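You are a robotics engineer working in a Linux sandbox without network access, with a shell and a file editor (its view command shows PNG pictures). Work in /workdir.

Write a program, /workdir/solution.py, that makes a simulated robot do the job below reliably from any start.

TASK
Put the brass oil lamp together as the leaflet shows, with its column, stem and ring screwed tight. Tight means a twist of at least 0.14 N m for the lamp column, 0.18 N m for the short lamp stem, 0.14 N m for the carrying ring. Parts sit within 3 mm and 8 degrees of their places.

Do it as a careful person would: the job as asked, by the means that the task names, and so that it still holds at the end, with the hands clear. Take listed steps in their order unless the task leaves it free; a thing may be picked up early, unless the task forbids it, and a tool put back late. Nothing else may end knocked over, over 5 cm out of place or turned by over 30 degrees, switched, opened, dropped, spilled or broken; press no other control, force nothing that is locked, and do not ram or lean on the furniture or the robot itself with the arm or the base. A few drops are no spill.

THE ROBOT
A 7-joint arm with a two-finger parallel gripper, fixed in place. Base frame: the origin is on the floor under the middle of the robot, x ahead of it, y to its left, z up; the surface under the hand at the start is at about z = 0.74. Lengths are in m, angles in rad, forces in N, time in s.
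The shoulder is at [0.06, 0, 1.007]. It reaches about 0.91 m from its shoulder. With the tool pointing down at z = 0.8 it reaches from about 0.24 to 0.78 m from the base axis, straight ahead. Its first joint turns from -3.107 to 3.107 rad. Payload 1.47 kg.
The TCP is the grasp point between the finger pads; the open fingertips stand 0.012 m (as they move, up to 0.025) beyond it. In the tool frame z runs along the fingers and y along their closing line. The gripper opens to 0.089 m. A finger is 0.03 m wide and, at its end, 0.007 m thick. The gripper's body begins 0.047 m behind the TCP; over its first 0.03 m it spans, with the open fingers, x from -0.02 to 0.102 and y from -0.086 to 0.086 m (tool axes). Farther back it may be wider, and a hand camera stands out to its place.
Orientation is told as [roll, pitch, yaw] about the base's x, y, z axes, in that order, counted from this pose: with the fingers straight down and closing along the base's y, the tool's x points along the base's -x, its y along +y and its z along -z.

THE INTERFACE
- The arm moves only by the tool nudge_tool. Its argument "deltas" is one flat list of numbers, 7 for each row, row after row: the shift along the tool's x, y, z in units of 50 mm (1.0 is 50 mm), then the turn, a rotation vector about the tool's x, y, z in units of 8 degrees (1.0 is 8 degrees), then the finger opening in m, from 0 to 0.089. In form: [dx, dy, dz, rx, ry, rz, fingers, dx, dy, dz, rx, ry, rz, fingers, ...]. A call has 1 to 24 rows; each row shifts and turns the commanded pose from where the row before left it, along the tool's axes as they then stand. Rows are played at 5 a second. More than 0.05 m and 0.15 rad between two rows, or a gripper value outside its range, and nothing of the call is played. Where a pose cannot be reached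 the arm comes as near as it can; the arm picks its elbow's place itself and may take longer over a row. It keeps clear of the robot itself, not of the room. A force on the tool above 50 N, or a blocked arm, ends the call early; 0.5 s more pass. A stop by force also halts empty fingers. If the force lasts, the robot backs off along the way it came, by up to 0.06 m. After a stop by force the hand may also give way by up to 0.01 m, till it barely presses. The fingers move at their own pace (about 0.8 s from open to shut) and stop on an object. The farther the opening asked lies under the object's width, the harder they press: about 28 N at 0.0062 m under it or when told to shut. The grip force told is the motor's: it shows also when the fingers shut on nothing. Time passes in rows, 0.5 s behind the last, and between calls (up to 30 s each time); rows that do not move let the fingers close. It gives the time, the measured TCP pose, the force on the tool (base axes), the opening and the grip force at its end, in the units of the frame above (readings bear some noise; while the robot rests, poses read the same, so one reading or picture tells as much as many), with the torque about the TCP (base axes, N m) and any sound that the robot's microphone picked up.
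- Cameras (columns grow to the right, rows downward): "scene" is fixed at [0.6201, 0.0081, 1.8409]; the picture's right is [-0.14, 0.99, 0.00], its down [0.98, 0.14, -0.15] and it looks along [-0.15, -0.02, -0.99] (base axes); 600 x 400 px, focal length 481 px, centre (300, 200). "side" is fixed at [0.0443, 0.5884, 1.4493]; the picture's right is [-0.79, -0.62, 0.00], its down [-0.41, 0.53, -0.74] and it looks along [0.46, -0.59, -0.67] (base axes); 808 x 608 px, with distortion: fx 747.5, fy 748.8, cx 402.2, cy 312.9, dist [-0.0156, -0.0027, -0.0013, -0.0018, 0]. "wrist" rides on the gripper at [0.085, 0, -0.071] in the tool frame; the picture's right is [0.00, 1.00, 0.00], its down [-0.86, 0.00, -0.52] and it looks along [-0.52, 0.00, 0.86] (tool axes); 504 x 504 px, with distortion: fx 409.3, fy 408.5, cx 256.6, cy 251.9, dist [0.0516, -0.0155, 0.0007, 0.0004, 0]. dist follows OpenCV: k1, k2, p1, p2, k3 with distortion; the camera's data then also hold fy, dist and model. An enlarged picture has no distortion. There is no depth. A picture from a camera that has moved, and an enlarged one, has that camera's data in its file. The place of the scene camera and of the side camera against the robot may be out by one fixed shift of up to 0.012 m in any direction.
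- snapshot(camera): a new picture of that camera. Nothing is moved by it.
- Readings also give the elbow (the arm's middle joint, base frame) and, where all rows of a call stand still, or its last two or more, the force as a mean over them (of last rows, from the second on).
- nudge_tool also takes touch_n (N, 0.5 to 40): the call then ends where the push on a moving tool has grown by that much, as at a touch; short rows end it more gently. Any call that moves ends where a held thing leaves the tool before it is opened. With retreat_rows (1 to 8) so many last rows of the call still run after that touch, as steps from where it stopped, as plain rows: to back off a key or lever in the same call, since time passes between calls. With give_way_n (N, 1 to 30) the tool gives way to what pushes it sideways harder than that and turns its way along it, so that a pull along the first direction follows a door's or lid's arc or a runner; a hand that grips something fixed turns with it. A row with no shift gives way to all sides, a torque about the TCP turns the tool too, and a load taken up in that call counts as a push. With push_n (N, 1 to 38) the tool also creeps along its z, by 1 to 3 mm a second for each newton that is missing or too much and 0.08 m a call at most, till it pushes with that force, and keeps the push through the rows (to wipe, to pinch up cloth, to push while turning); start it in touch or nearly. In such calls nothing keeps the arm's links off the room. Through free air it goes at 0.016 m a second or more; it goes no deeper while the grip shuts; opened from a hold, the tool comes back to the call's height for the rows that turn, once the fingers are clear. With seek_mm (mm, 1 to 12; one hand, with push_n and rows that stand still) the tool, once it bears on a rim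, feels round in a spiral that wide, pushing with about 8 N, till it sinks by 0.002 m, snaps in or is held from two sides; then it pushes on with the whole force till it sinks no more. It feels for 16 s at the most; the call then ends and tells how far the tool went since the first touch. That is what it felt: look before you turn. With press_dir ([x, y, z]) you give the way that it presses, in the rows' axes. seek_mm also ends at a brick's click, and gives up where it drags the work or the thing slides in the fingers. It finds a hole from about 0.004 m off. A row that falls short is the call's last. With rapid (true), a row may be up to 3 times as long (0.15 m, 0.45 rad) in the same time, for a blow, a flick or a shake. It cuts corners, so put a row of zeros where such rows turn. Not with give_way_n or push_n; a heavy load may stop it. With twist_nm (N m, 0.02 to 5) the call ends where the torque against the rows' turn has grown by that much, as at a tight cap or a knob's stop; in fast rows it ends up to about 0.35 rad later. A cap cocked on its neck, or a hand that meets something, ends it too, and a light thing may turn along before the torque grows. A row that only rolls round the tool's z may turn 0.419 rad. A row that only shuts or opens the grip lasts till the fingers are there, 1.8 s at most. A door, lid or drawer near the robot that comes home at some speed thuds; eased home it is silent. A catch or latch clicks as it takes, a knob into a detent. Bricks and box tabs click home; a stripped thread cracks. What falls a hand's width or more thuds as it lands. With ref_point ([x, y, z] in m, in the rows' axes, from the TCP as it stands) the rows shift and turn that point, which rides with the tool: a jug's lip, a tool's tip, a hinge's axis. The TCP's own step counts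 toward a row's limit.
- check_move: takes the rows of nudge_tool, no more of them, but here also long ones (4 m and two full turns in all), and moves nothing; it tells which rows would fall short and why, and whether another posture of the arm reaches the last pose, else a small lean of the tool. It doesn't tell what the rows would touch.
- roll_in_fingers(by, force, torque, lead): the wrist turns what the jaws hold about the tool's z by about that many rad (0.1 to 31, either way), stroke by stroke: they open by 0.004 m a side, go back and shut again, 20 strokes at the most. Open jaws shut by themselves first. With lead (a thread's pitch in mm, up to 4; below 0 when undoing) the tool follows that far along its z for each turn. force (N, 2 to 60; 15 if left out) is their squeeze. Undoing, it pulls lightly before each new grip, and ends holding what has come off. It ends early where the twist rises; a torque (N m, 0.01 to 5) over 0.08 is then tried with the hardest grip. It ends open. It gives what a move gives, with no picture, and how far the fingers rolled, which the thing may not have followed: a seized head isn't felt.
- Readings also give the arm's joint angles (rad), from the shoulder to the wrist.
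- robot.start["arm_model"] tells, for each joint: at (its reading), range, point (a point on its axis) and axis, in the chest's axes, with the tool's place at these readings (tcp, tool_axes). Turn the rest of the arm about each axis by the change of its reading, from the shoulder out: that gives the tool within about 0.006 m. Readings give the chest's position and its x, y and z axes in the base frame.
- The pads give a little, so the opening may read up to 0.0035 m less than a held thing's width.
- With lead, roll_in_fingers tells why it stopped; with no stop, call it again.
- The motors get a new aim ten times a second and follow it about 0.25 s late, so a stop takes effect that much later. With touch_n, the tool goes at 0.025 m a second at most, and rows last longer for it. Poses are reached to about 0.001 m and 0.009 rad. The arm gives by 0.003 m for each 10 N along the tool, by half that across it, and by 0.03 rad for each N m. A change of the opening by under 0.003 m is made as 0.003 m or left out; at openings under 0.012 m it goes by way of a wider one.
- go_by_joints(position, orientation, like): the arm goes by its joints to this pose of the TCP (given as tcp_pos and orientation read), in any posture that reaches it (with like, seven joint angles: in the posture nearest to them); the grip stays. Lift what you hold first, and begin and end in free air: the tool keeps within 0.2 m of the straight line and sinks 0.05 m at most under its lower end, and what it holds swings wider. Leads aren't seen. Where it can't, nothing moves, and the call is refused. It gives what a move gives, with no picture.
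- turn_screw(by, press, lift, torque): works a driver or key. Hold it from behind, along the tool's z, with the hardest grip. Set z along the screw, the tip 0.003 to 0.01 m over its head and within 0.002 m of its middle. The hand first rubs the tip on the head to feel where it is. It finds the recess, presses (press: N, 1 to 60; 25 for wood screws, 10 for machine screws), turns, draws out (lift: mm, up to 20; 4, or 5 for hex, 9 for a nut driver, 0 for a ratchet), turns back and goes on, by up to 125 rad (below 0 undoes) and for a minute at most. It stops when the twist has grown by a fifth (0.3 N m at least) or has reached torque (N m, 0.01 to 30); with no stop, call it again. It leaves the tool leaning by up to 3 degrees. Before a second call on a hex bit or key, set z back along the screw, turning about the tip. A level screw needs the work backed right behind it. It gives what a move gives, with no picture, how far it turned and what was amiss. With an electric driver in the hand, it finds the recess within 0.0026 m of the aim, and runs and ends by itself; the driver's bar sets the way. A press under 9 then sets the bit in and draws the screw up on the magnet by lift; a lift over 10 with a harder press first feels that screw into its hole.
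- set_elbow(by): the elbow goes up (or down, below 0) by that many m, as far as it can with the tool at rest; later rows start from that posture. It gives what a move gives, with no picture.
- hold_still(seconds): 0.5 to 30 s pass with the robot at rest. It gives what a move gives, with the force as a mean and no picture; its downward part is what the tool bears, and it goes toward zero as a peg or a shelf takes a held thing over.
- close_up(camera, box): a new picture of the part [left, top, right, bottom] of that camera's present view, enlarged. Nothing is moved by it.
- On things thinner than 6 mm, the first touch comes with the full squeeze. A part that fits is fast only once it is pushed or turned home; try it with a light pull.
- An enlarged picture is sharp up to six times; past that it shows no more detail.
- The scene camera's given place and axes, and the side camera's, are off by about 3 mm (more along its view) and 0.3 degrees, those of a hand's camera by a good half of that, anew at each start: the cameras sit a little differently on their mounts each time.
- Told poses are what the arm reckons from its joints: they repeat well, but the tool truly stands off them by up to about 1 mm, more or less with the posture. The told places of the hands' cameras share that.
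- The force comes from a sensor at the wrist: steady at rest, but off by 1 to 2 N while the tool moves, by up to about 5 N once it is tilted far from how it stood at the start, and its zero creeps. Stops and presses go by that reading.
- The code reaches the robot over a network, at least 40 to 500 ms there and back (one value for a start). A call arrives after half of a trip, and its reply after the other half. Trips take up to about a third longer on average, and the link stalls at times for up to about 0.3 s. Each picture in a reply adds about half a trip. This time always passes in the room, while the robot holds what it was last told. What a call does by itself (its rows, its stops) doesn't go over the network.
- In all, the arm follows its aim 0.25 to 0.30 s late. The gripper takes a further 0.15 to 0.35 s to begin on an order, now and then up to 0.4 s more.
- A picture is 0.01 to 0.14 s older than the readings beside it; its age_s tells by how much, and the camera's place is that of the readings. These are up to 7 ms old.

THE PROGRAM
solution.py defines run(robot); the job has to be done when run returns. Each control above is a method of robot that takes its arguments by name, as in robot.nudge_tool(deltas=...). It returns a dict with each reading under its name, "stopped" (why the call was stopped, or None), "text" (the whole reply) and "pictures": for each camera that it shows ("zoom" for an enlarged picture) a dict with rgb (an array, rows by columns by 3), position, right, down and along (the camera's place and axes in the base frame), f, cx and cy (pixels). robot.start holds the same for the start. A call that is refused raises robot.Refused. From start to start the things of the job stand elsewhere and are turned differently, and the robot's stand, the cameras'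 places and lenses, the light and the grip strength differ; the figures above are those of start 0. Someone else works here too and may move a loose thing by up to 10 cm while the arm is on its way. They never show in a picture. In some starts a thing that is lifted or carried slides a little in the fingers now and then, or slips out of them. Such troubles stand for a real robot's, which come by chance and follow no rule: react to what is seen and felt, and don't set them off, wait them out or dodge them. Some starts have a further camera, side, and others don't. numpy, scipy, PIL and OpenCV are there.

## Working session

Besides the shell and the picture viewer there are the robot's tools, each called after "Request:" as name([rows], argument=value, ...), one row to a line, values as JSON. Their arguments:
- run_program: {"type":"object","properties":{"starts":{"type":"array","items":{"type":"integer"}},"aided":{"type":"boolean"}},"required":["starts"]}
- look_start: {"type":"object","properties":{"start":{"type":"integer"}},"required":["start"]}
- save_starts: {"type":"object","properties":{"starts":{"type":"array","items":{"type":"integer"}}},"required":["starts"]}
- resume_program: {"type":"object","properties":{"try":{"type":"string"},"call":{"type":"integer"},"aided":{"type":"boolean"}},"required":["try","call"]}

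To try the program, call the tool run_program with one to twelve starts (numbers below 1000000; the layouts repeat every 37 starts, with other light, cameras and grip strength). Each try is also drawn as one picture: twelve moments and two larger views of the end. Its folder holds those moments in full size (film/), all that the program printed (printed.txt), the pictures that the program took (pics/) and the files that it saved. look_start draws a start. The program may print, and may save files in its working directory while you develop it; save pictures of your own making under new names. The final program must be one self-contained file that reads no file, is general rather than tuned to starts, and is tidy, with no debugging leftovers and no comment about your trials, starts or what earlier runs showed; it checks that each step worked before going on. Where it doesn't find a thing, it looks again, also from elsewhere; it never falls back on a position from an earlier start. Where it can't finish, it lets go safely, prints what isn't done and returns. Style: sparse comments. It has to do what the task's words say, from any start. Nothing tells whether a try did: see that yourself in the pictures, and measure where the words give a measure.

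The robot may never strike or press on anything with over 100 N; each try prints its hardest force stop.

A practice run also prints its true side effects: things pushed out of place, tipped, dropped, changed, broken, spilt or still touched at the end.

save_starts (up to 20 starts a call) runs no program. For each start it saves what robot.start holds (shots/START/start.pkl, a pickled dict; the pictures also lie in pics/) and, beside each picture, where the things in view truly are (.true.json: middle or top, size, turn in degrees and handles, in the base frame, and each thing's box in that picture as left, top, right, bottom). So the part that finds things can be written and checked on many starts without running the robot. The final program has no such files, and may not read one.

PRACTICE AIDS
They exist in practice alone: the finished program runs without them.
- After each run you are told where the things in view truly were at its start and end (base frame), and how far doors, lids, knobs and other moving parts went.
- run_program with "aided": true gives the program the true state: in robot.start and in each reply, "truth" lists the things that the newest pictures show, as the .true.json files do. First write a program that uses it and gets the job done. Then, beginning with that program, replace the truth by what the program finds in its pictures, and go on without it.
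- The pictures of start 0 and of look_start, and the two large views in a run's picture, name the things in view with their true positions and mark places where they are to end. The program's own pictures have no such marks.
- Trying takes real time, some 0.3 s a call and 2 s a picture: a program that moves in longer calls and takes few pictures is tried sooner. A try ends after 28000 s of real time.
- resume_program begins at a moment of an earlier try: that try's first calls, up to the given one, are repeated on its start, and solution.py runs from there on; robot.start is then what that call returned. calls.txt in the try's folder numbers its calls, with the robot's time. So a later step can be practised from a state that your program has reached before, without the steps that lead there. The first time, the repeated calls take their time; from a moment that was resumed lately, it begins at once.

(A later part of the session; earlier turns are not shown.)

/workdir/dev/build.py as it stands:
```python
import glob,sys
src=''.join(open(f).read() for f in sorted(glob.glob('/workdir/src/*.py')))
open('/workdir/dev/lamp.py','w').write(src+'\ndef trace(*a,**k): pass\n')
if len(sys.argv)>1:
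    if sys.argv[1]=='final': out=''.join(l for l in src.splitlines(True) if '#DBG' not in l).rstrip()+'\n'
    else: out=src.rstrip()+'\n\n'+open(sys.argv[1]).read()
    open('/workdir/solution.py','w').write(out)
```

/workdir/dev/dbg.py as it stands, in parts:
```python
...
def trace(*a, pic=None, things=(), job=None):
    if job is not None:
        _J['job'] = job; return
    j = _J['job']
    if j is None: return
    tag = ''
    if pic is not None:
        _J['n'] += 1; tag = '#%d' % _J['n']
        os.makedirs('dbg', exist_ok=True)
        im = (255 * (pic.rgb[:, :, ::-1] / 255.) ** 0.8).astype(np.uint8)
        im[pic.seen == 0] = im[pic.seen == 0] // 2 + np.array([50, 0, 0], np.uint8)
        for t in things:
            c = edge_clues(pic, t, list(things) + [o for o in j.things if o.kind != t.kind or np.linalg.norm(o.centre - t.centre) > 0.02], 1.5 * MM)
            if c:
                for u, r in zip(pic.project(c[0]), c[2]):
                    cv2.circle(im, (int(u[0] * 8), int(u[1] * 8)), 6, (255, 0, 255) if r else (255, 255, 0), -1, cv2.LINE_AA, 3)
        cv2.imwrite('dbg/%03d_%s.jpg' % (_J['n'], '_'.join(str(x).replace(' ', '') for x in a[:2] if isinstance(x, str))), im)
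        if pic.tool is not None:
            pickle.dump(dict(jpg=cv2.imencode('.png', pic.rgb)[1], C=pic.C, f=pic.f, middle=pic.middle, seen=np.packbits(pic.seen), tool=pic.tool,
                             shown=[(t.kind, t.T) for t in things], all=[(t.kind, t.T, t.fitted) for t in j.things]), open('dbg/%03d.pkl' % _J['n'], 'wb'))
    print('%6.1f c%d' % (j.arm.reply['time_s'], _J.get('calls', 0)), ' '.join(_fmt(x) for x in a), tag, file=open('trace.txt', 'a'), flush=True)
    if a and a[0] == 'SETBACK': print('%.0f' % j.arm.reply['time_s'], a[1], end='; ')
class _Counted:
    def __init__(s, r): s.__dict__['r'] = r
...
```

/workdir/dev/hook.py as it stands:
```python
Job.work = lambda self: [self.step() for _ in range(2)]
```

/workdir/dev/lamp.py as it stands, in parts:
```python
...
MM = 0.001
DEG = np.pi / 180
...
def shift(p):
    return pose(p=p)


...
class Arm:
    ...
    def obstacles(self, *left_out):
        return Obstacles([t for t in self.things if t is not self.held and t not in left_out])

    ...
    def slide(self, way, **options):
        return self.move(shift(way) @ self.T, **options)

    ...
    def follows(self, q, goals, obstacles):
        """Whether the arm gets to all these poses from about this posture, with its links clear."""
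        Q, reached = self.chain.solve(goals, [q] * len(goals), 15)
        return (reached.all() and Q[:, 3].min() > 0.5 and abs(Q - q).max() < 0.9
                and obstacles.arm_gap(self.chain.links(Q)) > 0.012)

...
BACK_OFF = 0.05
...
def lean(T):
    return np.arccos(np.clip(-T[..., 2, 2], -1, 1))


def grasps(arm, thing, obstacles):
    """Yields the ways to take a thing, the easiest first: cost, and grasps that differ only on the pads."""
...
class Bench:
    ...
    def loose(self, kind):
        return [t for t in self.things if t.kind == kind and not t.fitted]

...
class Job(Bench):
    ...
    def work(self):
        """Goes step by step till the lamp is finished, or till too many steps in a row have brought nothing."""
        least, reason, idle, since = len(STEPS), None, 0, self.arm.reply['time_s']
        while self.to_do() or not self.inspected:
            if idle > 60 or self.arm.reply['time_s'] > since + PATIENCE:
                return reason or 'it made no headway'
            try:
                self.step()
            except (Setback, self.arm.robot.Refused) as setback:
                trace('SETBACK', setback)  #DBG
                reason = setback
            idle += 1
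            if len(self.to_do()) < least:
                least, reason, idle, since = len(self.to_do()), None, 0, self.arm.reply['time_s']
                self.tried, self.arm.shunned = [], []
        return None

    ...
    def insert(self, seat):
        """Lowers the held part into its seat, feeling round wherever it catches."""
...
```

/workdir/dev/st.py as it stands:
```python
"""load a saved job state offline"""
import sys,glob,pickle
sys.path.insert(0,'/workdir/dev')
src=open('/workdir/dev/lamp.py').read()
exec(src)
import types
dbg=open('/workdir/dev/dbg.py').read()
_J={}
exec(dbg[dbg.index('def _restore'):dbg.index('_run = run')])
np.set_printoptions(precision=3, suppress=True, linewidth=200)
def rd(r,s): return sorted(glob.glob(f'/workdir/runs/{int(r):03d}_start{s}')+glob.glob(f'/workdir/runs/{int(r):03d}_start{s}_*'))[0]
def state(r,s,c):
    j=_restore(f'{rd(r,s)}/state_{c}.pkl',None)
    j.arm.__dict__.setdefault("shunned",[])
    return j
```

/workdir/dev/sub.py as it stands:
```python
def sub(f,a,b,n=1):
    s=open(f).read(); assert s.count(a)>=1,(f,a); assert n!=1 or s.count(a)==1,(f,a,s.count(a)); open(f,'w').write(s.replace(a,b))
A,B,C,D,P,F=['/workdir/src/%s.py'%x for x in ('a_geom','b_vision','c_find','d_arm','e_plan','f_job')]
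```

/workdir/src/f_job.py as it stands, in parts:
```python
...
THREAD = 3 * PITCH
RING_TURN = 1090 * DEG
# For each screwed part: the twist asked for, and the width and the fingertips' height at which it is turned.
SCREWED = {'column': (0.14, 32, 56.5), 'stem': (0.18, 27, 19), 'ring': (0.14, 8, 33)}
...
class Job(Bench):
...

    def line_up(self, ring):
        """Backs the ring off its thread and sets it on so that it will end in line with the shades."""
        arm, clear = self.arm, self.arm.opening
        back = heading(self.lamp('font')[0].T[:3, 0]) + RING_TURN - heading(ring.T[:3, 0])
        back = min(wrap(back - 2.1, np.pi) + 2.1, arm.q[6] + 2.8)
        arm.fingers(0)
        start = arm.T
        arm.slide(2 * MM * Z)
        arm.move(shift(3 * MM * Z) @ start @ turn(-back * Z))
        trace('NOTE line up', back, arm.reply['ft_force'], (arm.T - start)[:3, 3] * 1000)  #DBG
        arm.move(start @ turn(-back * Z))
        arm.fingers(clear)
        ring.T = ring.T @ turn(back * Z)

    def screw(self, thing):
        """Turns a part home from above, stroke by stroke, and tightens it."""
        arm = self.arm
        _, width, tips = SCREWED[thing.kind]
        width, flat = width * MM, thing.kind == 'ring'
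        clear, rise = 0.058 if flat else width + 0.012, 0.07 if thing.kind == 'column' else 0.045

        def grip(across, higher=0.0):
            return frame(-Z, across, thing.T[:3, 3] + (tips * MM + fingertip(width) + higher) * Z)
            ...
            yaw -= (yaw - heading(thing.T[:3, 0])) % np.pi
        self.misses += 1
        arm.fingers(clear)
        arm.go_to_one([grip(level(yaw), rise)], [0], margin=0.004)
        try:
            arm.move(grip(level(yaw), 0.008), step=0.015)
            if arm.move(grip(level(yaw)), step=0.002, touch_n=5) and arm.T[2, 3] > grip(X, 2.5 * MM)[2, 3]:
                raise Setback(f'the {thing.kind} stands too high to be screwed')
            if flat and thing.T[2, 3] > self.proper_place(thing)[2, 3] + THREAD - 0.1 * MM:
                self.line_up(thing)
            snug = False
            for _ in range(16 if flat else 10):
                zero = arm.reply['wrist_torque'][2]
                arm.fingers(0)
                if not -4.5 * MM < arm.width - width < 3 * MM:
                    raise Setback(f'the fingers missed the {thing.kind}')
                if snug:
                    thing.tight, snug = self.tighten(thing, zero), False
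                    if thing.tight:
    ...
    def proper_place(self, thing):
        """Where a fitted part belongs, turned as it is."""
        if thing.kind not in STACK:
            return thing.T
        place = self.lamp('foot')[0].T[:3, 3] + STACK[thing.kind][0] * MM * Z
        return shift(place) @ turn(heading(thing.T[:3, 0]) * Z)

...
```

```bash
cd /workdir/dev && python3 - <<'EOF'
from sub import *
s=open(F).read()
a=s.index("    def line_up(self, ring):"); b=s.index("    def screw(self, thing):")
s=s[:a]+s[b:]
open(F,'w').write(s)
sub(F,"""            if flat and thing.T[2, 3] > self.proper_place(thing)[2, 3] + THREAD - 0.1 * MM:
                self.line_up(thing)
""","")
sub(F,"RING_TURN = 1090 * DEG\n","")
EOF
cd /workdir; : > dev/hook.py; python3 dev/build.py dev/dbg.py; sed -n '/def tighten/,/# -.* checking/p' src/f_job.py; cat src/b_vision.py src/c_find.py
```

```text
    def tighten(self, thing, zero):
        """Turns on in small steps, reading the twist at rest. Pressing down keeps the foot still.

        The twist passes through the threads below, which a stroke may have slackened, so it has to do for them too.
        """
        arm, twists, tight = self.arm, [], False
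        needed = 1.35 * max(SCREWED[part.kind][0] for part in self.lamp(*SCREWED))
        arm.slide(-2 * MM * Z)
        while not tight and len(twists) < 26 and arm.q[6] < 2.85:
            self.twist(thing, 0.04, rest=2)
            twists.append(arm.reply['wrist_torque'][2] - zero)
            tight = twists[-1] >= 1.25 * needed or (len(twists) > 2 and min(twists[-3:]) >= needed)
        trace('NOTE tight', thing.kind, tight, needed, zero, np.round(twists, 2))  #DBG
        arm.slide(2 * MM * Z)
        return tight

    def screw(self, thing):
        """Turns a part home from above, stroke by stroke, and tightens it."""
        arm = self.arm
        _, width, tips = SCREWED[thing.kind]
        width, flat = width * MM, thing.kind == 'ring'
        clear, rise = 0.058 if flat else width + 0.012, 0.07 if thing.kind == 'column' else 0.045

        def grip(across, higher=0.0):
            return frame(-Z, across, thing.T[:3, 3] + (tips * MM + fingertip(width) + higher) * Z)

        yaw = heading(thing.T[:3, 3] - arm.chain.shoulder) + (0.4 if flat else 2.7)
        if flat:
            yaw -= (yaw - heading(thing.T[:3, 0])) % np.pi
        self.misses += 1
        arm.fingers(clear)
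        arm.go_to_one([grip(level(yaw), rise)], [0], margin=0.004)
        try:
            arm.move(grip(level(yaw), 0.008), step=0.015)
            if arm.move(grip(level(yaw)), step=0.002, touch_n=5) and arm.T[2, 3] > grip(X, 2.5 * MM)[2, 3]:
                raise Setback(f'the {thing.kind} stands too high to be screwed')
            snug = False
            for _ in range(16 if flat else 10):
                zero = arm.reply['wrist_torque'][2]
                arm.fingers(0)
                if not -4.5 * MM < arm.width - width < 3 * MM:
                    raise Setback(f'the fingers missed the {thing.kind}')
                if snug:
                    thing.tight, snug = self.tighten(thing, zero), False
                    if thing.tight:
                        return
                else:
                    snug = self.twist(thing, 2.8 - arm.q[6], twist_nm=0.1)
                arm.fingers(clear)
                back = np.pi * (arm.q[6] > 0.35) if flat else max(arm.q[6] - 1.5, 0) if snug else arm.q[6] + 2.8
                n = int(back / 0.41) + 1
                arm.play([np.array([0, 0, -3 * MM, 0, 0, 0])] + [np.array([0, 0, 0, 0, 0, -back / n])] * n)
                arm.move(grip(arm.T[:3, 0]), rest=2 * snug)
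            raise Setback(f'the {thing.kind} does not get tight')
        finally:
            arm.fingers(clear)
            arm.slide(rise * Z)

    # ------------------------------------------------------------ checking
# ---------------------------------------------------------------- pictures

class Picture:
    def __init__(self, rgb, C, f, cx, cy, seen=None):
        self.rgb, self.C, self.f, self.middle = rgb, C, f, np.array([cx, cy]) - 0.5
        self.seen = np.ones(rgb.shape[:2], np.uint8) if seen is None else seen
        self.tool = None  #DBG
        self.blurred, self.cluttered = {}, False

    @property
    def eye(self):
        return self.C[:3, 3]

    def project(self, points):
        v = (np.asarray(points) - self.eye) @ self.C[:3, :3]
        return np.clip(self.middle + self.f * v[..., :2] / np.maximum(v[..., 2:], 0.01), -2e4, 2e4)

    def on_plane(self, pixels, height):
        v = (np.asarray(pixels, float) - self.middle) / self.f
        ray = v @ self.C[:3, :2].T + self.C[:3, 2]
        return self.eye + ray * (height - self.eye[2]) / np.minimum(ray[..., 2:], -0.2)

    def shows(self, points):
        u, v = np.round(self.project(points)).astype(int).T
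        h, w = self.seen.shape
        return (u > 1) & (u < w - 2) & (v > 1) & (v < h - 2) & (self.seen[v.clip(0, h - 1), u.clip(0, w - 1)] > 0)

    def mask(self, pieces, T=np.eye(4)):
        mask = np.zeros(self.seen.shape, np.uint8)
        for piece in pieces:
            fill(mask, self.project(apply(T, piece)))
        return mask

    def blank(self, pieces, T=np.eye(4), border=2):
        self.seen[grow(self.mask(pieces, T), border) > 0] = 0

    def smooth(self, sigma):
        sigma = round(2 * sigma) / 2
        if sigma not in self.blurred:
            self.blurred[sigma] = cv2.GaussianBlur(self.rgb.astype(np.float32), (0, 0), max(sigma, 0.7))
        return self.blurred[sigma]


def fill(mask, pixels):
    cv2.fillConvexPoly(mask, cv2.convexHull(np.round(pixels * 8).astype(np.int32)), 1, shift=3)


def disc(radius):
    return cv2.getStructuringElement(cv2.MORPH_ELLIPSE, (2 * radius + 1, 2 * radius + 1))


def grow(mask, radius):
    return cv2.dilate(mask, disc(radius))


def ramp(value, low, high):
    return np.clip((value - low) / (high - low), 0, 1)


def yellowness(rgb):
    r, g, b = np.moveaxis(np.asarray(rgb, np.float32), -1, 0)
    return (r + g - 2 * b) / (r + g + 2 * b + 12)


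def likeness(rgb, colour):
    """From 0 to 1: how much each pixel looks like this material."""
    r, g, b = np.moveaxis(np.asarray(rgb, np.float32), -1, 0)
    yellow, red = yellowness(rgb), (r - g) / (r + g + 12)
    if colour == 'brass':
        return ramp(yellow + 0.3 * np.maximum(0.17 - red, 0) * (yellow > 0.2), 0.38, 0.54)
    if colour == 'small brass':
        return np.maximum(ramp(yellow, 0.2, 0.36), likeness(rgb, 'paper') * ramp(b, 110, 150))
    if colour == 'wood':
        return ramp(yellow, 0.08, 0.18) * ramp(-yellow, -0.54, -0.42) * ramp(red, 0.0, 0.06)
    if colour == 'table':
        return ramp(-red, 0.03, 0.09) * ramp(-yellow, -0.3, -0.2)
    return ramp(np.minimum(r, b), 70, 105) * ramp(-abs(yellow), -0.2, -0.12) * ramp(red, -0.09, -0.05)


# ---------------------------------------------------------------- fitting edges

def edge_clues(pic, thing, others, reach):
    """Sample points of a thing's edges, their normals, and the picture's steps across them within reach."""
    points, across, rim = thing.shape.outline(apply(inverse(thing.T), pic.eye))
    points, across = apply(thing.T, points), across @ thing.T[:3, :3].T
    keep = np.flatnonzero(pic.shows(points))[:600]
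    sight = unit(thing.centre - pic.eye)
    for other in dict.fromkeys([thing, *others]):
        aside = np.linalg.norm(np.cross(other.centre - pic.eye, sight))
        if len(keep) and aside < thing.shape.radius + other.shape.radius:
            back = inverse(other.T)
            probe = points[keep] + 0.2 * MM * across[keep] * rim[keep, None]
            keep = keep[~other.shape.hides(apply(back, probe), apply(back, pic.eye))]
    if len(keep) < 8:
        return None
    points, across, rim = points[keep], across[keep], rim[keep]
    pixel = np.median((points - pic.eye) @ pic.C[:3, 2]) / pic.f
    step = max(reach / 16, 0.6 * pixel)
    n = int(reach / step) + 6
    offsets = np.arange(-n, n + 1) * step
    uv = pic.project(points[:, None] + offsets[:, None] * across[:, None]).astype(np.float32)
    strip = cv2.remap(pic.smooth(0.7 * step / pixel), uv, None, cv2.INTER_LINEAR, borderMode=cv2.BORDER_REPLICATE)
    seen = cv2.remap(pic.seen, uv, None, cv2.INTER_NEAREST)
    slope = np.linalg.norm(strip[:, 2:] - strip[:, :-2], axis=2)
    before, slope, after = slope[:, 2:-4], slope[:, 3:-3], slope[:, 4:-2]
    peak = (slope > before) & (slope >= after) & (seen[:, 4:-4] > 0)
    places = offsets[4:-4] + step * 0.5 * (after - before) / np.maximum(2 * slope - before - after, 1e-3) * peak
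    like = likeness(strip, thing.shape.colour)
    drop = like[:, :-8] - like[:, 8:]
    contrast = slope / (np.linalg.norm(strip[:, 4:-4], axis=2) + 40)
    strength = contrast ** 2 / (contrast ** 2 + 0.07 ** 2)
    strength *= peak * np.where(rim[:, None], np.clip(0.3 + 0.7 * drop, 0.3 if pic.cluttered else 0.03, 1), 0.3)
    return points, across, rim, places, strength, pixel


def twist_rows(points, across, centre, axes):
    return np.c_[across @ axes, np.cross(points - centre, across) @ axes]


def moved(T, twist, centre, axes):
    return shift(axes @ twist[:3]) @ about(centre, turn(axes @ twist[3:6])) @ T


def fit(pics, things, slack, others=(), reach=5 * MM, axes=np.eye(3), lens=None):
    """Moves things, as one body, onto their edges in the pictures; gives how well these bear them out.

    slack is how far they may be off along and about the axes. With lens, the same for the hand camera's
    mount, the pictures' cameras are corrected too.
    """
    prior = 1 / np.square(np.r_[slack, [] if lens is None else lens])
    total = np.zeros(len(prior))
    for span in [max(reach / 1.7 ** i, 0.9 * MM) for i in range(int(np.log(reach / MM) / np.log(1.7)) + 3)]:
        centre, views = things[0].centre, []
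        for pic, thing in itertools.product(pics, things):
            clues = edge_clues(pic, thing, [*things, *others], span)
            if clues:
                rows = twist_rows(*clues[:2], centre, axes)
                if lens is not None:
                    rows = np.c_[rows, -twist_rows(*clues[:2], pic.eye, pic.C[:3, :3])]
                views.append((rows, *clues[3:]))
        change = np.zeros(len(prior))
        for narrow in (0.5, 0.5, 0.4, 0.4, 0.3, 0.3, 0.25, 0.25):
            H, g = np.diag(prior), -prior * total
            for rows, places, strength, pixel in views:
                sigma = max(narrow * span, 0.8 * pixel)
                pull = strength * np.exp(-0.5 * ((places - (rows @ change)[:, None]) / sigma) ** 2)
                mass = pull.sum(1) + 1e-9
                weight = mass / (mass + 0.15) * min(0.3, 60 / len(rows)) / sigma ** 2
                H = H + (rows.T * weight) @ rows
                g = g + rows.T @ (weight * (pull * places).sum(1) / mass)
            change = np.linalg.solve(H, g)
        total += change
        for thing in things:
            thing.T = moved(thing.T, change, centre, axes)
        if lens is not None:
            for pic in pics:
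                pic.C = pic.C @ shift(change[6:9]) @ turn(change[9:])
    return support(pics, things, others)


def support(pics, things, others=()):
    """The share of the things' silhouette that lies on a step in the pictures; nan if too little is in view."""
    hits = []
    for pic, thing in itertools.product(pics, things):
        clues = edge_clues(pic, thing, [*things, *others], 1.5 * MM)
        if clues:
            _, _, rim, places, strength, pixel = clues
            near = abs(places) < max(0.5 * MM * thing.shape.step ** 0.7, 1.2 * pixel)
            hits.extend(ramp((strength * near).max(1), 0.03, 0.2)[rim | pic.cluttered])
    return np.mean(hits) if len(hits) > 20 else np.nan


# ---------------------------------------------------------------- finding things

CELL = 1.25 * MM
PLANE = TABLE + 0.012
INVENTORY = {'leaflet': 1, 'shade block': 1, 'peg board': 1, 'wick block': 1, 'foot': 1, 'font': 1, 'lid': 1,
             'column': 1, 'stem': 1, 'ring': 1, 'shade': 2, 'wick holder': 4}
LYING = {'column': 93, 'stem': 88, 'ring': 99, 'wick holder': 90, 'shade': 91.5}
PERIOD = {'font': np.pi, 'shade block': np.pi, 'peg board': np.pi, 'wick block': np.pi, 'leaflet': 2 * np.pi}


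def on_table(kind, T):
    """The pose T, raised or lowered till the thing rests on the table."""
    return shift((TABLE - apply(T, SHAPES[kind].corners)[:, 2].min()) * Z) @ T


def rest_poses(kind):
    """The ways a thing can rest, round the origin, each with the angle after which it looks the same."""
    poses = [] if kind in ('ring', 'shade') else [(np.eye(4), PERIOD.get(kind, 0))]
    if kind in LYING:
        poses.append((turn(LYING[kind] * DEG * X) @ shift(-SHAPES[kind].centre), 2 * np.pi))
    if kind == 'shade':
        poses.append((turn(68.4 * DEG * Y) @ shift(-SHAPES[kind].centre), 2 * np.pi))
    return [(on_table(kind, T), period) for T, period in poses]


def shades_in(block):
    return [Thing('shade', block.T @ shift((x * MM, 0, 6 * MM))) for x in (-45, 45)]


def plan_view(pics):
    """Pictures taken from one place, redrawn as one that looks straight down on the table."""
    eye = pics[0].eye
    rims = np.vstack([pic.on_plane(BOX_CORNERS[:4, 1:] * pic.seen.shape[::-1], PLANE) for pic in pics])[:, :2]
    low, high = np.maximum(rims.min(0), (-0.1, -0.95)), np.minimum(rims.max(0), (1.15, 0.95))
    rows, columns = np.maximum((high - low) / CELL, 8).astype(int)
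    view = Picture(np.zeros((rows, columns, 3), np.uint8), pose(np.c_[Y, X, -Z], eye), (eye[2] - PLANE) / CELL,
                   *((eye[:2] - low) / CELL)[::-1], seen=np.zeros((rows, columns), np.uint8))
    grid = view.on_plane(np.dstack(np.meshgrid(np.arange(columns), np.arange(rows))), PLANE).astype(np.float32)
    for pic in pics:
        uv = pic.project(grid).astype(np.float32)
        seen = cv2.remap(pic.seen, uv, None, cv2.INTER_NEAREST) > 0
        rgb = cv2.remap(pic.smooth(0.4 * pic.f / view.f), uv, None, cv2.INTER_LINEAR, borderMode=cv2.BORDER_REPLICATE)
        view.rgb[seen], view.seen[seen] = rgb[seen], 1
    return view


def table_mask(view):
    green = ((likeness(view.rgb, 'table') > 0.5) & (view.seen > 0)).astype(np.uint8)
    n, labels, stats, _ = cv2.connectedComponentsWithStats(cv2.morphologyEx(green, cv2.MORPH_OPEN, disc(6)))
    mask = np.zeros_like(green)
    if n > 1:
        large = np.flatnonzero(stats[1:, 4] > 0.05 * stats[1:, 4].max()) + 1
        fill(mask, np.argwhere(np.isin(labels, large)[::3, ::3])[:, ::-1] * 3.0)
    return mask


def table_margins(view, things, places):
    """How far these places lie inside the part of the table that is seen to be bare, or to bear these things."""
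    top = (likeness(view.rgb, 'table') > 0.5) & (view.seen > 0)
    for thing in things:
        top |= (grow(view.mask(thing.shape.pieces, thing.T), 8) > 0) & (thing.kind != 'leaflet')
    top = cv2.morphologyEx(np.pad(top, 12).astype(np.uint8), cv2.MORPH_CLOSE, disc(5))
    inside = cv2.distanceTransform(top, cv2.DIST_L2, 3) * CELL
    return cv2.remap(inside, (view.project(places[None]) + 12).astype(np.float32), None, cv2.INTER_NEAREST)[0]


def match(view, evidence, kind, T, reach):
    """Slides a thing's silhouette over the evidence by up to reach (cells); gives gain, quality and pose."""
    shape = SHAPES[kind]
    outlines = [view.project(apply(T, piece)) for piece in shape.pieces]
    corner = np.floor(np.vstack(outlines).min(0)).astype(int) - 5
    body = np.zeros((np.vstack(outlines).max(0).astype(int) + 7 - corner)[::-1], np.uint8)
    for outline in outlines:
        fill(body, outline - corner)
    kernel = (body - 0.4 * (grow(body, 4) - grow(body, 1))).astype(np.float32)
    offset = np.float32([[1, 0, reach[0] - corner[0]], [0, 1, reach[1] - corner[1]]])
    window = cv2.warpAffine(evidence, offset, (body.shape[1] + 2 * int(reach[0]), body.shape[0] + 2 * int(reach[1])))
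    _, gain, _, at = cv2.minMaxLoc(cv2.matchTemplate(window, kernel, cv2.TM_CCORR))
    du, dv = (np.array(at) - reach) * CELL
    T = shift((dv, du, 0)) @ T
    if kind == 'wick holder':
        wick, brass = (cv2.getRectSubPix(view.rgb, (n, n), view.project(apply(T, z * MM * Z)).tolist())
                       for n, z in ((4, 33), (10, 19)))
        white, yellow = likeness(wick, 'paper').mean(), ramp(yellowness(brass), 0.2, 0.36).mean()
        gain *= (0.3 + 0.7 * ramp(white, 0, 0.5)) * ramp(yellow, 0.1, 0.4)
    return gain, gain / abs(kernel).sum(), T


def best_match(view, evidence, kind, box):
    left, top, width, height = box
    middle = view.on_plane((left + width / 2, top + height / 2), PLANE) * [1, 1, 0]
    reach = np.array([width, height]) // 2 + 2
    results = []
    for rest, period in rest_poses(kind):
        angles = np.arange(0, period, 10 * DEG) if period else [0]
        if kind == 'leaflet':
            angles = heading(middle) + np.arange(-70, 71, 7) * DEG
        gain, quality, T = max((match(view, evidence, kind, shift(middle) @ turn(a * Z) @ rest, reach) for a in angles),
                               key=lambda result: result[0])
        for step in (4, 2, 1):
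            centre = apply(T, SHAPES[kind].centre)
            turns = [about(centre, turn(a * DEG * Z)) @ T for a in ((-step, 0, step) if period else (0,))]
            gain, quality, T = max((match(view, evidence, kind, T, np.array([12, 12])) for T in turns),
                                   key=lambda result: result[0])
        results.append((quality if kind == 'wick holder' else gain * quality * (gain > 0), quality, T))
    return max(results, key=lambda result: result[0])


def find(view, wanted, known):
    """Finds the wanted kinds of things in a plan view, leaving out what the known things account for."""
    found, table = [], grow(table_mask(view), 8)
    for colour in ('paper', 'wood', 'brass', 'small brass'):
        kinds = [kind for kind in wanted if SHAPES[kind].colour == colour]
        if not kinds:
            continue
        like = likeness(view.rgb, colour)
        neutral = likeness(view.rgb, 'paper' if 'brass' in colour else 'brass')
        evidence = (like - (1 - like) * (1 - neutral)) * view.seen * table
        for thing in known + found:
            covered = grow(view.mask(thing.shape.pieces, thing.T), 3) > 0
            if thing.shape.colour != 'wood' or colour == 'wood':
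                evidence[covered] = 0
            elif colour == 'small brass':
                evidence[covered] = likeness(view.rgb[covered], 'brass') * 2 - 1
        solid = cv2.morphologyEx((evidence > 0.3).astype(np.uint8), cv2.MORPH_OPEN, disc(1))
        n, labels, stats, _ = cv2.connectedComponentsWithStats(grow(solid, 4))
        areas = np.bincount(labels[solid > 0], minlength=n) * CELL ** 2
        options = {}
        while kinds:
            for blob, kind in itertools.product(range(1, n), set(kinds)):
                if (blob, kind) not in options and areas[blob] > 0.2 * SHAPES[kind].radius ** 2:
                    options[blob, kind] = best_match(view, evidence, kind, stats[blob, :4])
            good = [key for key, result in options.items()
                    if key[1] in kinds and result[1] > (0.1 if colour == 'paper' else 0.42)]
            if not good:
                break
            blob, kind = max(good, key=lambda key: options[key][0])
            found.append(Thing(kind, options[blob, kind][2]))
            kinds.remove(kind)
            taken = grow(view.mask(found[-1].shape.pieces, found[-1].T), 2) > 0
            evidence[taken] = np.minimum(evidence[taken], 0)
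            areas -= np.bincount(labels[taken & (solid > 0)], minlength=n) * CELL ** 2
            options = {key: result for key, result in options.items() if key[0] not in set(labels[taken]) | {blob}}
    return found
```

```bash
cd /workdir/dev && python3 - <<'EOF'
from sub import *
sub(F,"""                trace('SETBACK', setback)  #DBG
                reason = setback
""","""                trace('SETBACK', setback)  #DBG
                reason = setback
                print(f'Setback: {reason}.')
""")
sub(F,"""        arm.slide(2 * MM * Z)
        return tight
""","""        arm.slide(2 * MM * Z)
        if tight:
            print(f'The {thing.kind} is tight at {twists[-1]:.2f} N m.')
        return tight
""")
sub('/workdir/dev/dbg.py',"""    if a and a[0] == 'SETBACK': print('%.0f' % j.arm.reply['time_s'], a[1], end='; ')
""","")
EOF
cd /workdir; python3 dev/build.py dev/dbg.py; df -h /workdir | tail -1; du -sh runs
```

```text
/dev/vda        252G  7.4G   74G  10% /
5.9G	runs
```

Request:
run_program(starts=[41,47,48,38,40,42])

```text
start 41: the program ran to its end; ended at 967 s after 550 calls; force stops 0; side effects: none; picture: runs/058_start41/film.png
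truly, at the start (base frame, m): lamp foot middle [0.614, 0.256, 0.762], turned -32.0 degrees; four-beaked oil font middle [0.246, 0.464, 0.758], turned -112.0 degrees; wick holder middle [0.433, 0.346, 0.758], turned -28.0 degrees; wick holder middle [0.531, 0.339, 0.758], turned -17.0 degrees; wick holder middle [0.574, 0.493, 0.758], turned -119.0 degrees; wick holder middle [0.494, 0.406, 0.758], turned 36.0 degrees; font lid middle [0.37, 0.256, 0.75], turned 68.0 degrees; lamp shade middle [0.604, 0.059, 0.793], turned -40.0 degrees; lamp shade middle [0.673, 0.002, 0.793], turned -40.0 degrees; lamp column middle [0.787, 0.135, 0.767], turned 29.0 degrees; short lamp stem middle [0.769, 0.052, 0.754], turned 12.0 degrees; carrying ring middle [0.857, 0.235, 0.748], turned -177.0 degrees; shade block middle [0.639, 0.03, 0.751], turned -40.0 degrees
truly, at the end (base frame, m): lamp foot middle [0.614, 0.256, 0.762], turned -32.0 degrees; four-beaked oil font middle [0.615, 0.256, 0.85], turned -126.0 degrees; wick holder middle [0.628, 0.179, 0.875], turned -54.0 degrees; wick holder middle [0.603, 0.334, 0.875], turned -22.0 degrees; wick holder middle [0.539, 0.244, 0.875], turned -4.0 degrees; wick holder middle [0.692, 0.269, 0.875], turned 57.0 degrees; font lid middle [0.615, 0.257, 0.876], turned 47.0 degrees; lamp shade middle [0.576, 0.203, 0.9], turned 144.0 degrees; lamp shade middle [0.654, 0.31, 0.9], turned 144.0 degrees; lamp column middle [0.614, 0.256, 0.835], turned -46.0 degrees; short lamp stem middle [0.614, 0.256, 0.917], turned 77.0 degrees; carrying ring middle [0.614, 0.256, 0.969], turned 170.0 degrees; shade block middle [0.639, 0.03, 0.751], turned -40.0 degrees
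The column is tight at 0.25 N m.
The stem is tight at 0.33 N m.
The ring is tight at 0.37 N m.
Setback: the wick holder slipped out of the fingers.

start 47: the program ran to its end; ended at 890 s after 576 calls; force stops 0; side effects: none; picture: runs/058_start47/film.png
truly, at the start (base frame, m): lamp foot middle [0.397, -0.039, 0.762], turned 4.0 degrees; four-beaked oil font middle [0.393, 0.146, 0.758], turned 96.0 degrees; wick holder middle [0.649, -0.05, 0.758], turned -141.0 degrees; wick holder middle [0.454, 0.275, 0.758], turned -91.0 degrees; wick holder middle [0.646, -0.147, 0.758], turned -62.0 degrees; wick holder middle [0.588, -0.095, 0.758], turned 69.0 degrees; font lid middle [0.366, 0.326, 0.75], turned 171.0 degrees; lamp shade middle [0.451, -0.227, 0.793], turned -112.0 degrees; lamp shade middle [0.418, -0.311, 0.793], turned -111.0 degrees; lamp column middle [0.531, -0.204, 0.755], turned 123.0 degrees; short lamp stem middle [0.478, -0.385, 0.754], turned 93.0 degrees; carrying ring middle [0.559, -0.265, 0.755], turned -78.0 degrees; shade block middle [0.435, -0.269, 0.751], turned -111.0 degrees; peg board middle [0.564, -0.353, 0.751], turned -111.0 degrees; leaflet middle [0.796, -0.081, 0.873], turned -88.0 degrees
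truly, at the end (base frame, m): lamp foot middle [0.397, -0.039, 0.762], turned 3.0 degrees; four-beaked oil font middle [0.397, -0.039, 0.85], turned 81.0 degrees; wick holder middle [0.352, 0.024, 0.875], turned -99.0 degrees; wick holder middle [0.444, -0.102, 0.875], turned -170.0 degrees; wick holder middle [0.334, -0.085, 0.875], turned -39.0 degrees; wick holder middle [0.46, 0.007, 0.875], turned -72.0 degrees; font lid middle [0.397, -0.039, 0.876], turned 103.0 degrees; lamp shade middle [0.408, 0.026, 0.9], turned 171.0 degrees; lamp shade middle [0.388, -0.105, 0.9], turned 171.0 degrees; lamp column middle [0.397, -0.039, 0.835], turned -30.0 degrees; short lamp stem middle [0.397, -0.039, 0.917], turned 140.0 degrees; carrying ring middle [0.397, -0.039, 0.969], turned -129.0 degrees; shade block middle [0.433, -0.268, 0.751], turned -110.0 degrees
Setback: the column slipped out of the fingers.
The column is tight at 0.24 N m.
The stem is tight at 0.30 N m.
Setback: the ring has shifted in the fingers.
The ring is tight at 0.32 N m.
Setback: the shade is not seen in the fingers.
Setback: the shade is not seen in the fingers.

start 48: the program ran to its end; ended at 928 s after 518 calls; force stops 0; side effects: none; picture: runs/058_start48/film.png
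truly, at the start (base frame, m): lamp foot middle [0.401, -0.22, 0.762], turned 26.0 degrees; four-beaked oil font middle [0.43, 0.03, 0.758], turned -90.0 degrees; wick holder middle [0.314, 0.183, 0.758], turned -110.0 degrees; wick holder middle [0.643, 0.06, 0.758], turned -159.0 degrees; wick holder middle [0.45, -0.078, 0.758], turned -108.0 degrees; wick holder middle [0.648, -0.246, 0.758], turned 116.0 degrees; font lid middle [0.462, 0.163, 0.75], turned -85.0 degrees; lamp shade middle [0.42, -0.38, 0.793], turned -117.0 degrees; lamp shade middle [0.38, -0.46, 0.793], turned -117.0 degrees; lamp column middle [0.648, -0.107, 0.756], turned -41.0 degrees; short lamp stem middle [0.67, -0.344, 0.754], turned 28.0 degrees; carrying ring middle [0.584, -0.411, 0.76], turned 92.0 degrees; wick block middle [0.59, 0.08, 0.749], turned -90.0 degrees
truly, at the end (base frame, m): lamp foot middle [0.4, -0.22, 0.762], turned 26.0 degrees; four-beaked oil font middle [0.4, -0.22, 0.85], turned -127.0 degrees; wick holder middle [0.39, -0.142, 0.875], turned -177.0 degrees; wick holder middle [0.478, -0.209, 0.875], turned 114.0 degrees; wick holder middle [0.411, -0.297, 0.875], turned 164.0 degrees; wick holder middle [0.323, -0.23, 0.875], turned 90.0 degrees; font lid middle [0.4, -0.22, 0.876], turned -153.0 degrees; lamp shade middle [0.44, -0.167, 0.9], turned -37.0 degrees; lamp shade middle [0.361, -0.273, 0.9], turned 143.0 degrees; lamp column middle [0.4, -0.22, 0.835], turned 49.0 degrees; short lamp stem middle [0.4, -0.22, 0.917], turned -23.0 degrees; carrying ring middle [0.4, -0.22, 0.969], turned 172.0 degrees; shade block middle [0.4, -0.42, 0.751], turned -117.0 degrees
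The column is tight at 0.23 N m.
The stem is tight at 0.37 N m.
Setback: the ring cannot be taken where it lies.
Setback: the ring cannot be taken where it lies.
Setback: the ring has shifted in the fingers.
The ring is tight at 0.33 N m.

start 38: the program ran to its end; ended at 929 s after 540 calls; force stops 0; side effects: none; picture: runs/058_start38/film.png
truly, at the start (base frame, m): lamp foot middle [0.474, -0.226, 0.762], turned -145.0 degrees; four-beaked oil font middle [0.306, -0.029, 0.758], turned 178.0 degrees; wick holder middle [0.587, -0.083, 0.758], turned 164.0 degrees; wick holder middle [0.464, -0.07, 0.758], turned -159.0 degrees; wick holder middle [0.438, 0.337, 0.758], turned 20.0 degrees; wick holder middle [0.742, 0.181, 0.758], turned -61.0 degrees; font lid middle [0.378, 0.122, 0.75], turned -19.0 degrees; lamp shade middle [0.276, -0.304, 0.793], turned -76.0 degrees; lamp shade middle [0.297, -0.391, 0.793], turned -76.0 degrees; lamp column middle [0.496, -0.393, 0.757], turned -137.0 degrees; short lamp stem middle [0.553, -0.571, 0.765], turned 96.0 degrees; carrying ring middle [0.589, -0.402, 0.755], turned 76.0 degrees; shade block middle [0.286, -0.347, 0.751], turned -76.0 degrees; peg board middle [0.542, -0.475, 0.751], turned -92.0 degrees
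truly, at the end (base frame, m): lamp foot middle [0.525, -0.221, 0.762], turned -146.0 degrees; four-beaked oil font middle [0.524, -0.221, 0.85], turned -97.0 degrees; wick holder middle [0.572, -0.282, 0.875], turned 127.0 degrees; wick holder middle [0.463, -0.269, 0.875], turned -177.0 degrees; wick holder middle [0.586, -0.173, 0.875], turned -37.0 degrees; wick holder middle [0.477, -0.16, 0.875], turned -78.0 degrees; font lid middle [0.524, -0.221, 0.876], turned -71.0 degrees; lamp shade middle [0.533, -0.155, 0.9], turned -7.0 degrees; lamp shade middle [0.517, -0.287, 0.9], turned 173.0 degrees; lamp column middle [0.525, -0.221, 0.835], turned -76.0 degrees; short lamp stem middle [0.525, -0.221, 0.917], turned -117.0 degrees; carrying ring middle [0.525, -0.221, 0.969], turned -26.0 degrees; shade block middle [0.286, -0.347, 0.751], turned -76.0 degrees; peg board middle [0.542, -0.475, 0.751], turned -92.0 degrees
Setback: the foot was not seen from all round.
The column is tight at 0.23 N m.
The stem is tight at 0.31 N m.
The ring is tight at 0.29 N m.

start 40: the program ran to its end; ended at 759 s after 458 calls; force stops 0; side effects: none; picture: runs/058_start40/film.png
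truly, at the start (base frame, m): lamp foot middle [0.54, 0.274, 0.762], turned 141.0 degrees; four-beaked oil font middle [0.33, 0.39, 0.758], turned -51.0 degrees; wick holder middle [0.597, 0.426, 0.758], turned 101.0 degrees; wick holder middle [0.313, 0.544, 0.758], turned 104.0 degrees; wick holder middle [0.436, 0.581, 0.747], turned -46.0 degrees; wick holder middle [0.643, 0.569, 0.758], turned -129.0 degrees; font lid middle [0.191, 0.69, 0.75], turned 148.0 degrees; lamp shade middle [0.654, 0.121, 0.793], turned -46.0 degrees; lamp shade middle [0.717, 0.056, 0.793], turned -46.0 degrees; lamp column middle [0.756, 0.243, 0.757], turned -91.0 degrees; short lamp stem middle [0.674, 0.382, 0.754], turned 90.0 degrees; carrying ring middle [0.836, 0.278, 0.75], turned 42.0 degrees; wick block middle [0.428, 0.67, 0.749], turned -44.0 degrees
truly, at the end (base frame, m): lamp foot middle [0.54, 0.274, 0.762], turned 141.0 degrees; four-beaked oil font middle [0.54, 0.275, 0.85], turned -144.0 degrees; wick holder middle [0.597, 0.426, 0.758], turned 101.0 degrees; wick holder middle [0.313, 0.544, 0.758], turned 104.0 degrees; wick holder middle [0.436, 0.581, 0.747], turned -46.0 degrees; wick holder middle [0.643, 0.569, 0.758], turned -129.0 degrees; font lid middle [0.54, 0.274, 0.876], turned 89.0 degrees; lamp shade middle [0.654, 0.121, 0.793], turned -46.0 degrees; lamp shade middle [0.717, 0.056, 0.793], turned -46.0 degrees; lamp column middle [0.54, 0.274, 0.835], turned -180.0 degrees; short lamp stem middle [0.54, 0.274, 0.917], turned 82.0 degrees; carrying ring middle [0.843, 0.272, 0.748], turned 45.0 degrees; peg board middle [0.79, 0.259, 0.751], turned -59.0 degrees; shade block middle [0.686, 0.089, 0.751], turned -46.0 degrees; leaflet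 middle [0.84, 0.56, 0.873], turned -43.0 degrees
The column is tight at 0.23 N m.
The stem is tight at 0.33 N m.
Setback: the ring slipped out of the fingers.
Setback: the ring is hemmed in.
Setback: the ring is hemmed in.
Setback: the ring is hemmed in.
Setback: the ring is hemmed in.
Setback: the ring is hemmed in.
Setback: the ring is hemmed in.
Setback: the ring is hemmed in.
Setback: the ring is hemmed in.
Setback: the ring is hemmed in.
Setback: the ring is hemmed in.
Setback: the ring is hemmed in.
Setback: the ring is hemmed in.
Setback: the ring is hemmed in.
Setback: the ring is hemmed in.
Setback: the ring is hemmed in.
Setback: the ring is hemmed in.
Setback: the ring is hemmed in.
Setback: the ring is hemmed in.
Setback: the ring is hemmed in.
Setback: the ring is hemmed in.
Setback: the ring is hemmed in.
Setback: the ring is hemmed in.
Setback: the ring is hemmed in.
Setback: the ring is hemmed in.
Setback: the ring is hemmed in.
Setback: the ring is hemmed in.
Setback: the ring is hemmed in.
Setback: the ring is hemmed in.
Setback: the ring is hemmed in.
Setback: the ring is hemmed in.
Setback: the ring is hemmed in.
Setback: the ring is hemmed in.
Setback: the ring is hemmed in.
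Setback: the ring is hemmed in.
Setback: the ring is hemmed in.
Setback: the ring is hemmed in.
Setback: the ring is hemmed in.
Setback: the ring is hemmed in.
Setback: the ring is hemmed in.
Setback: the ring is hemmed in.
Setback: the ring is hemmed in.
Setback: the ring is hemmed in.
Setback: the ring is hemmed in.
Setback: the ring is hemmed in.
Setback: the ring is hemmed in.
Setback: the ring is hemmed in.
Setback: the ring is hemmed in.
Setback: the ring is hemmed in.
Setback: the ring is hemmed in.
Setback: the ring is hemmed in.
Setback: the ring is hemmed in.
Setback: the ring is hemmed in.
Setback: the ring is hemmed in.
Setback: the ring is hemmed in.
Setback: the ring is hemmed in.
Setback: the ring is hemmed in.
Setback: the ring is hemmed in.
Setback: the ring is hemmed in.
Setback: the ring is hemmed in.
Setback: the ring is hemmed in.
Not done: ring, wick holder, wick holder, wick holder, wick holder, shade, shade; the ring is hemmed in.

start 42: the program ran to its end; ended at 857 s after 598 calls; force stops 0; side effects: none; picture: runs/058_start42/film.png
truly, at the start (base frame, m): lamp foot middle [0.636, 0.379, 0.762], turned -94.0 degrees; four-beaked oil font middle [0.374, 0.436, 0.758], turned -20.0 degrees; wick holder middle [0.586, 0.522, 0.758], turned 116.0 degrees; wick holder middle [0.415, 0.278, 0.758], turned -28.0 degrees; wick holder middle [0.262, 0.493, 0.758], turned -6.0 degrees; wick holder middle [0.531, 0.293, 0.758], turned 125.0 degrees; font lid middle [0.195, 0.611, 0.75], turned 130.0 degrees; lamp shade middle [0.686, 0.117, 0.793], turned -50.0 degrees; lamp shade middle [0.744, 0.048, 0.793], turned -50.0 degrees; lamp column middle [0.627, 0.164, 0.756], turned -95.0 degrees; short lamp stem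 middle [0.813, -0.02, 0.754], turned -175.0 degrees; carrying ring middle [0.594, 0.086, 0.748], turned 91.0 degrees; wick block middle [0.467, 0.58, 0.749], turned -45.0 degrees
truly, at the end (base frame, m): lamp foot middle [0.541, 0.405, 0.762], turned -153.0 degrees; four-beaked oil font middle [0.542, 0.405, 0.85], turned -23.0 degrees; wick holder middle [0.571, 0.332, 0.875], turned -87.0 degrees; wick holder middle [0.469, 0.376, 0.875], turned -51.0 degrees; wick holder middle [0.512, 0.478, 0.875], turned -27.0 degrees; wick holder middle [0.614, 0.434, 0.875], turned -144.0 degrees; font lid middle [0.541, 0.404, 0.876], turned 77.0 degrees; lamp shade middle [0.603, 0.379, 0.9], turned 67.0 degrees; lamp shade middle [0.481, 0.431, 0.9], turned -113.0 degrees; lamp column middle [0.541, 0.405, 0.835], turned -81.0 degrees; short lamp stem middle [0.541, 0.405, 0.917], turned -113.0 degrees; carrying ring middle [0.541, 0.405, 0.969], turned 42.0 degrees; shade block middle [0.714, 0.083, 0.751], turned -50.0 degrees
Setback: the foot was not seen from all round.
The column is tight at 0.24 N m.
The stem is tight at 0.30 N m.
The ring is tight at 0.39 N m.
Setback: the wick holder slipped out of the fingers.
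```

```bash
cd /workdir; grep -av "twist" runs/058_start40/trace.txt | awk '/NOTE tight stem/{f=1} f' | head -32 | cut -c1-230; grep -a "vet" runs/058_start40/trace.txt; ls runs/058_start40/dbg/*.jpg | sed -n '28,42p' | xargs -n1 basename | tr '\n' ' '
```

```text
 498.0 c248 NOTE tight stem True 0.243 0 [0.02 0.02 0.02 0.03 0.07 0.11 0.16 0.2  0.23 0.25 0.23 0.26 0.3  0.33] 
 503.0 c251 -- 
 504.8 c254 track 0.8863 [-0.212  0.014 -0.   ] 
 504.8 c254 font turned 0.8795 -7.93 0 
 504.8 c254 sits stem 0.871 [0.54  0.056 0.332] [-0.002  0.049  0.   ] #34
 504.8 c254 -- 
 509.0 c257 locate ring 0.9131 [0.835 0.279 0.75 ] 92.94 #35
 509.0 c257 plan ring inf 0 
 509.0 c257 plan ring 6.894 6 
 515.8 c260 pick ring 0.903 [ 0.146 -0.019 -0.27 ] lean 32.21 [-0.011  0.005] 0.066 [ 0.204  1.086  0.168  1.044  0.209  0.527 -0.648] #36
 523.4 c263 shut 0.0653 27.9 [ 0.1  0.1 -0.5] [-0.348  0.147  0.459] 
 525.6 c264 stopped: stopped in row 6: the held thing left the tool; the commanded pose is now the measured one [ 0.2  0.2 -0.6] [ 0.02  0.   -0.05] 
 525.6 c264 DROP time_s: 525.6
tcp_pos: [0.8373, 0.2794, 0.8068]
orientation: [0.024, 0.569, -2.393]
ft_force: [0.2, 0.2, -0.6]
wrist_torque: [0.02, 0.0, -0.05]
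grip_width: 0.0547
grip_force: 0.2
joint angles: [0.25, 1.236, 0.14, 0.778, 0.176, 0.618, -0.597]
elbow: [0.3431, 0.0799, 1.054]
joints allow a turn about the tool's z of: [3.84, -2.793]
chest position: [-0.0001, -0.0, 1.0071]
chest axes: [[1.0, 0.0, 0.0], [0.0, 1.0, 0.0], [0.0, 0.0, 1.0]]
stopped in row 6: the held thing left the tool; the commanded pose is now the measured one 
 525.6 c264 SETBACK the ring slipped out of the fingers 
 525.6 c264 -- 
 538.5 c276 survey; missing [] #37
 551.8 c281 locate ring 0.9192 [0.841 0.273 0.749] 97.2 #38
 551.8 c281 plan ring inf 0 
 551.8 c281 plan ring inf 0 
 551.8 c281 SETBACK the ring is hemmed in 
  67.8 c38 NOTE vet ring [0.835 0.279 0.751] 4.749 4.749 
  72.4 c41 NOTE vet stem [0.673 0.382 0.754] 4.302 0.641 
028_locate_stem.jpg 029_pick_stem.jpg 030_hold_stem.jpg 031_hold_stem.jpg 032_hold_stem.jpg 033_target.jpg 034_sits_stem.jpg 035_locate_ring.jpg 036_pick_ring.jpg 037_survey;missing.jpg 038_locate_ring.jpg 039_locate_ring.jpg 040_locate_ring.jpg 041_locate_ring.jpg 042_locate_ring.jpg 
```

View /workdir/runs/058_start40/film.png

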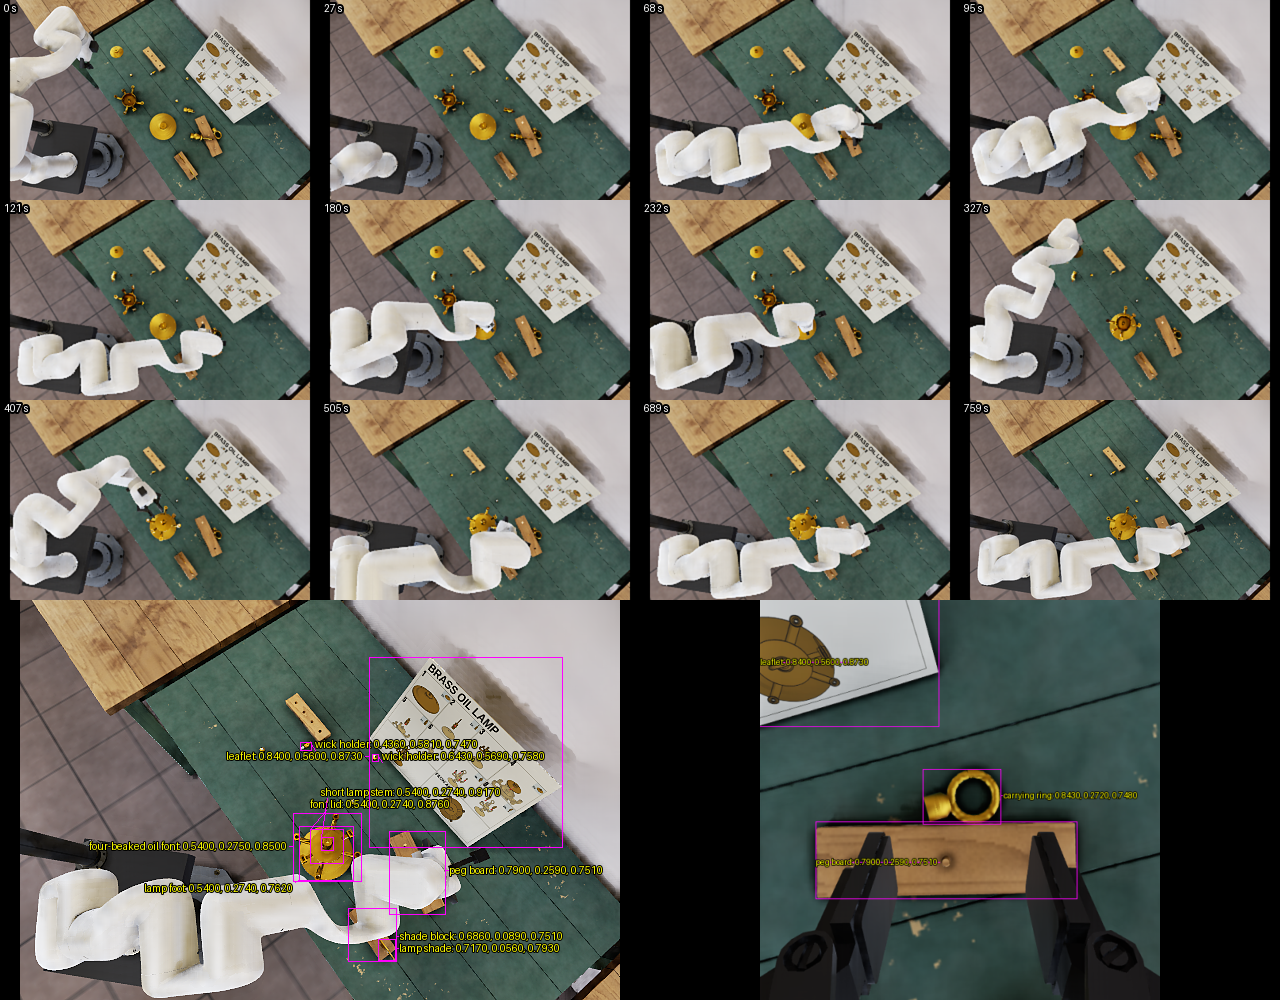

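```bash
cd /workdir && cat > dev/tmp/far.py <<'EOF'
import sys
sys.path.insert(0,'/workdir/dev')
import st
from st import *
import glob,re
cs=sorted(int(re.findall(r'state_(\d+)',f)[0]) for f in glob.glob(rd(58,40)+'/state_*.pkl'))
print(cs[:30])
j=state(58,40,281); arm=j.arm
ring=j.loose('ring')[0]; obs=arm.obstacles(ring)
print(ring.T, np.linalg.norm((ring.centre-arm.chain.shoulder)[:2]))
for cost,ch in itertools.islice(grasps(arm,ring,obs),12):
    g=ch[0][1]; T=ring.T@g.G
    print('%.2f'%cost,[(round(p,2),tuple(np.multiply(x.pad,1000))) for p,x in ch],g.width,'lean %.0f'%(lean(T)/DEG),g.q,[arm.follows(g.q,[x],obs) for x in (T,T@shift(-BACK_OFF*Z),shift(0.04*Z)@T)])
EOF
python3 dev/tmp/far.py
```

```text
[0, 35, 38, 49, 57, 69, 83, 119, 123, 135, 150, 153, 164, 178, 181, 192, 206, 251, 254, 264, 281, 284, 287, 290, 293, 296, 299, 302, 305, 308]
[[ 0.706  0.073  0.704  0.818]
 [ 0.707 -0.104 -0.699  0.296]
 [ 0.023  0.992 -0.125  0.753]
 [ 0.     0.     0.     1.   ]] 0.8276751599283204
```

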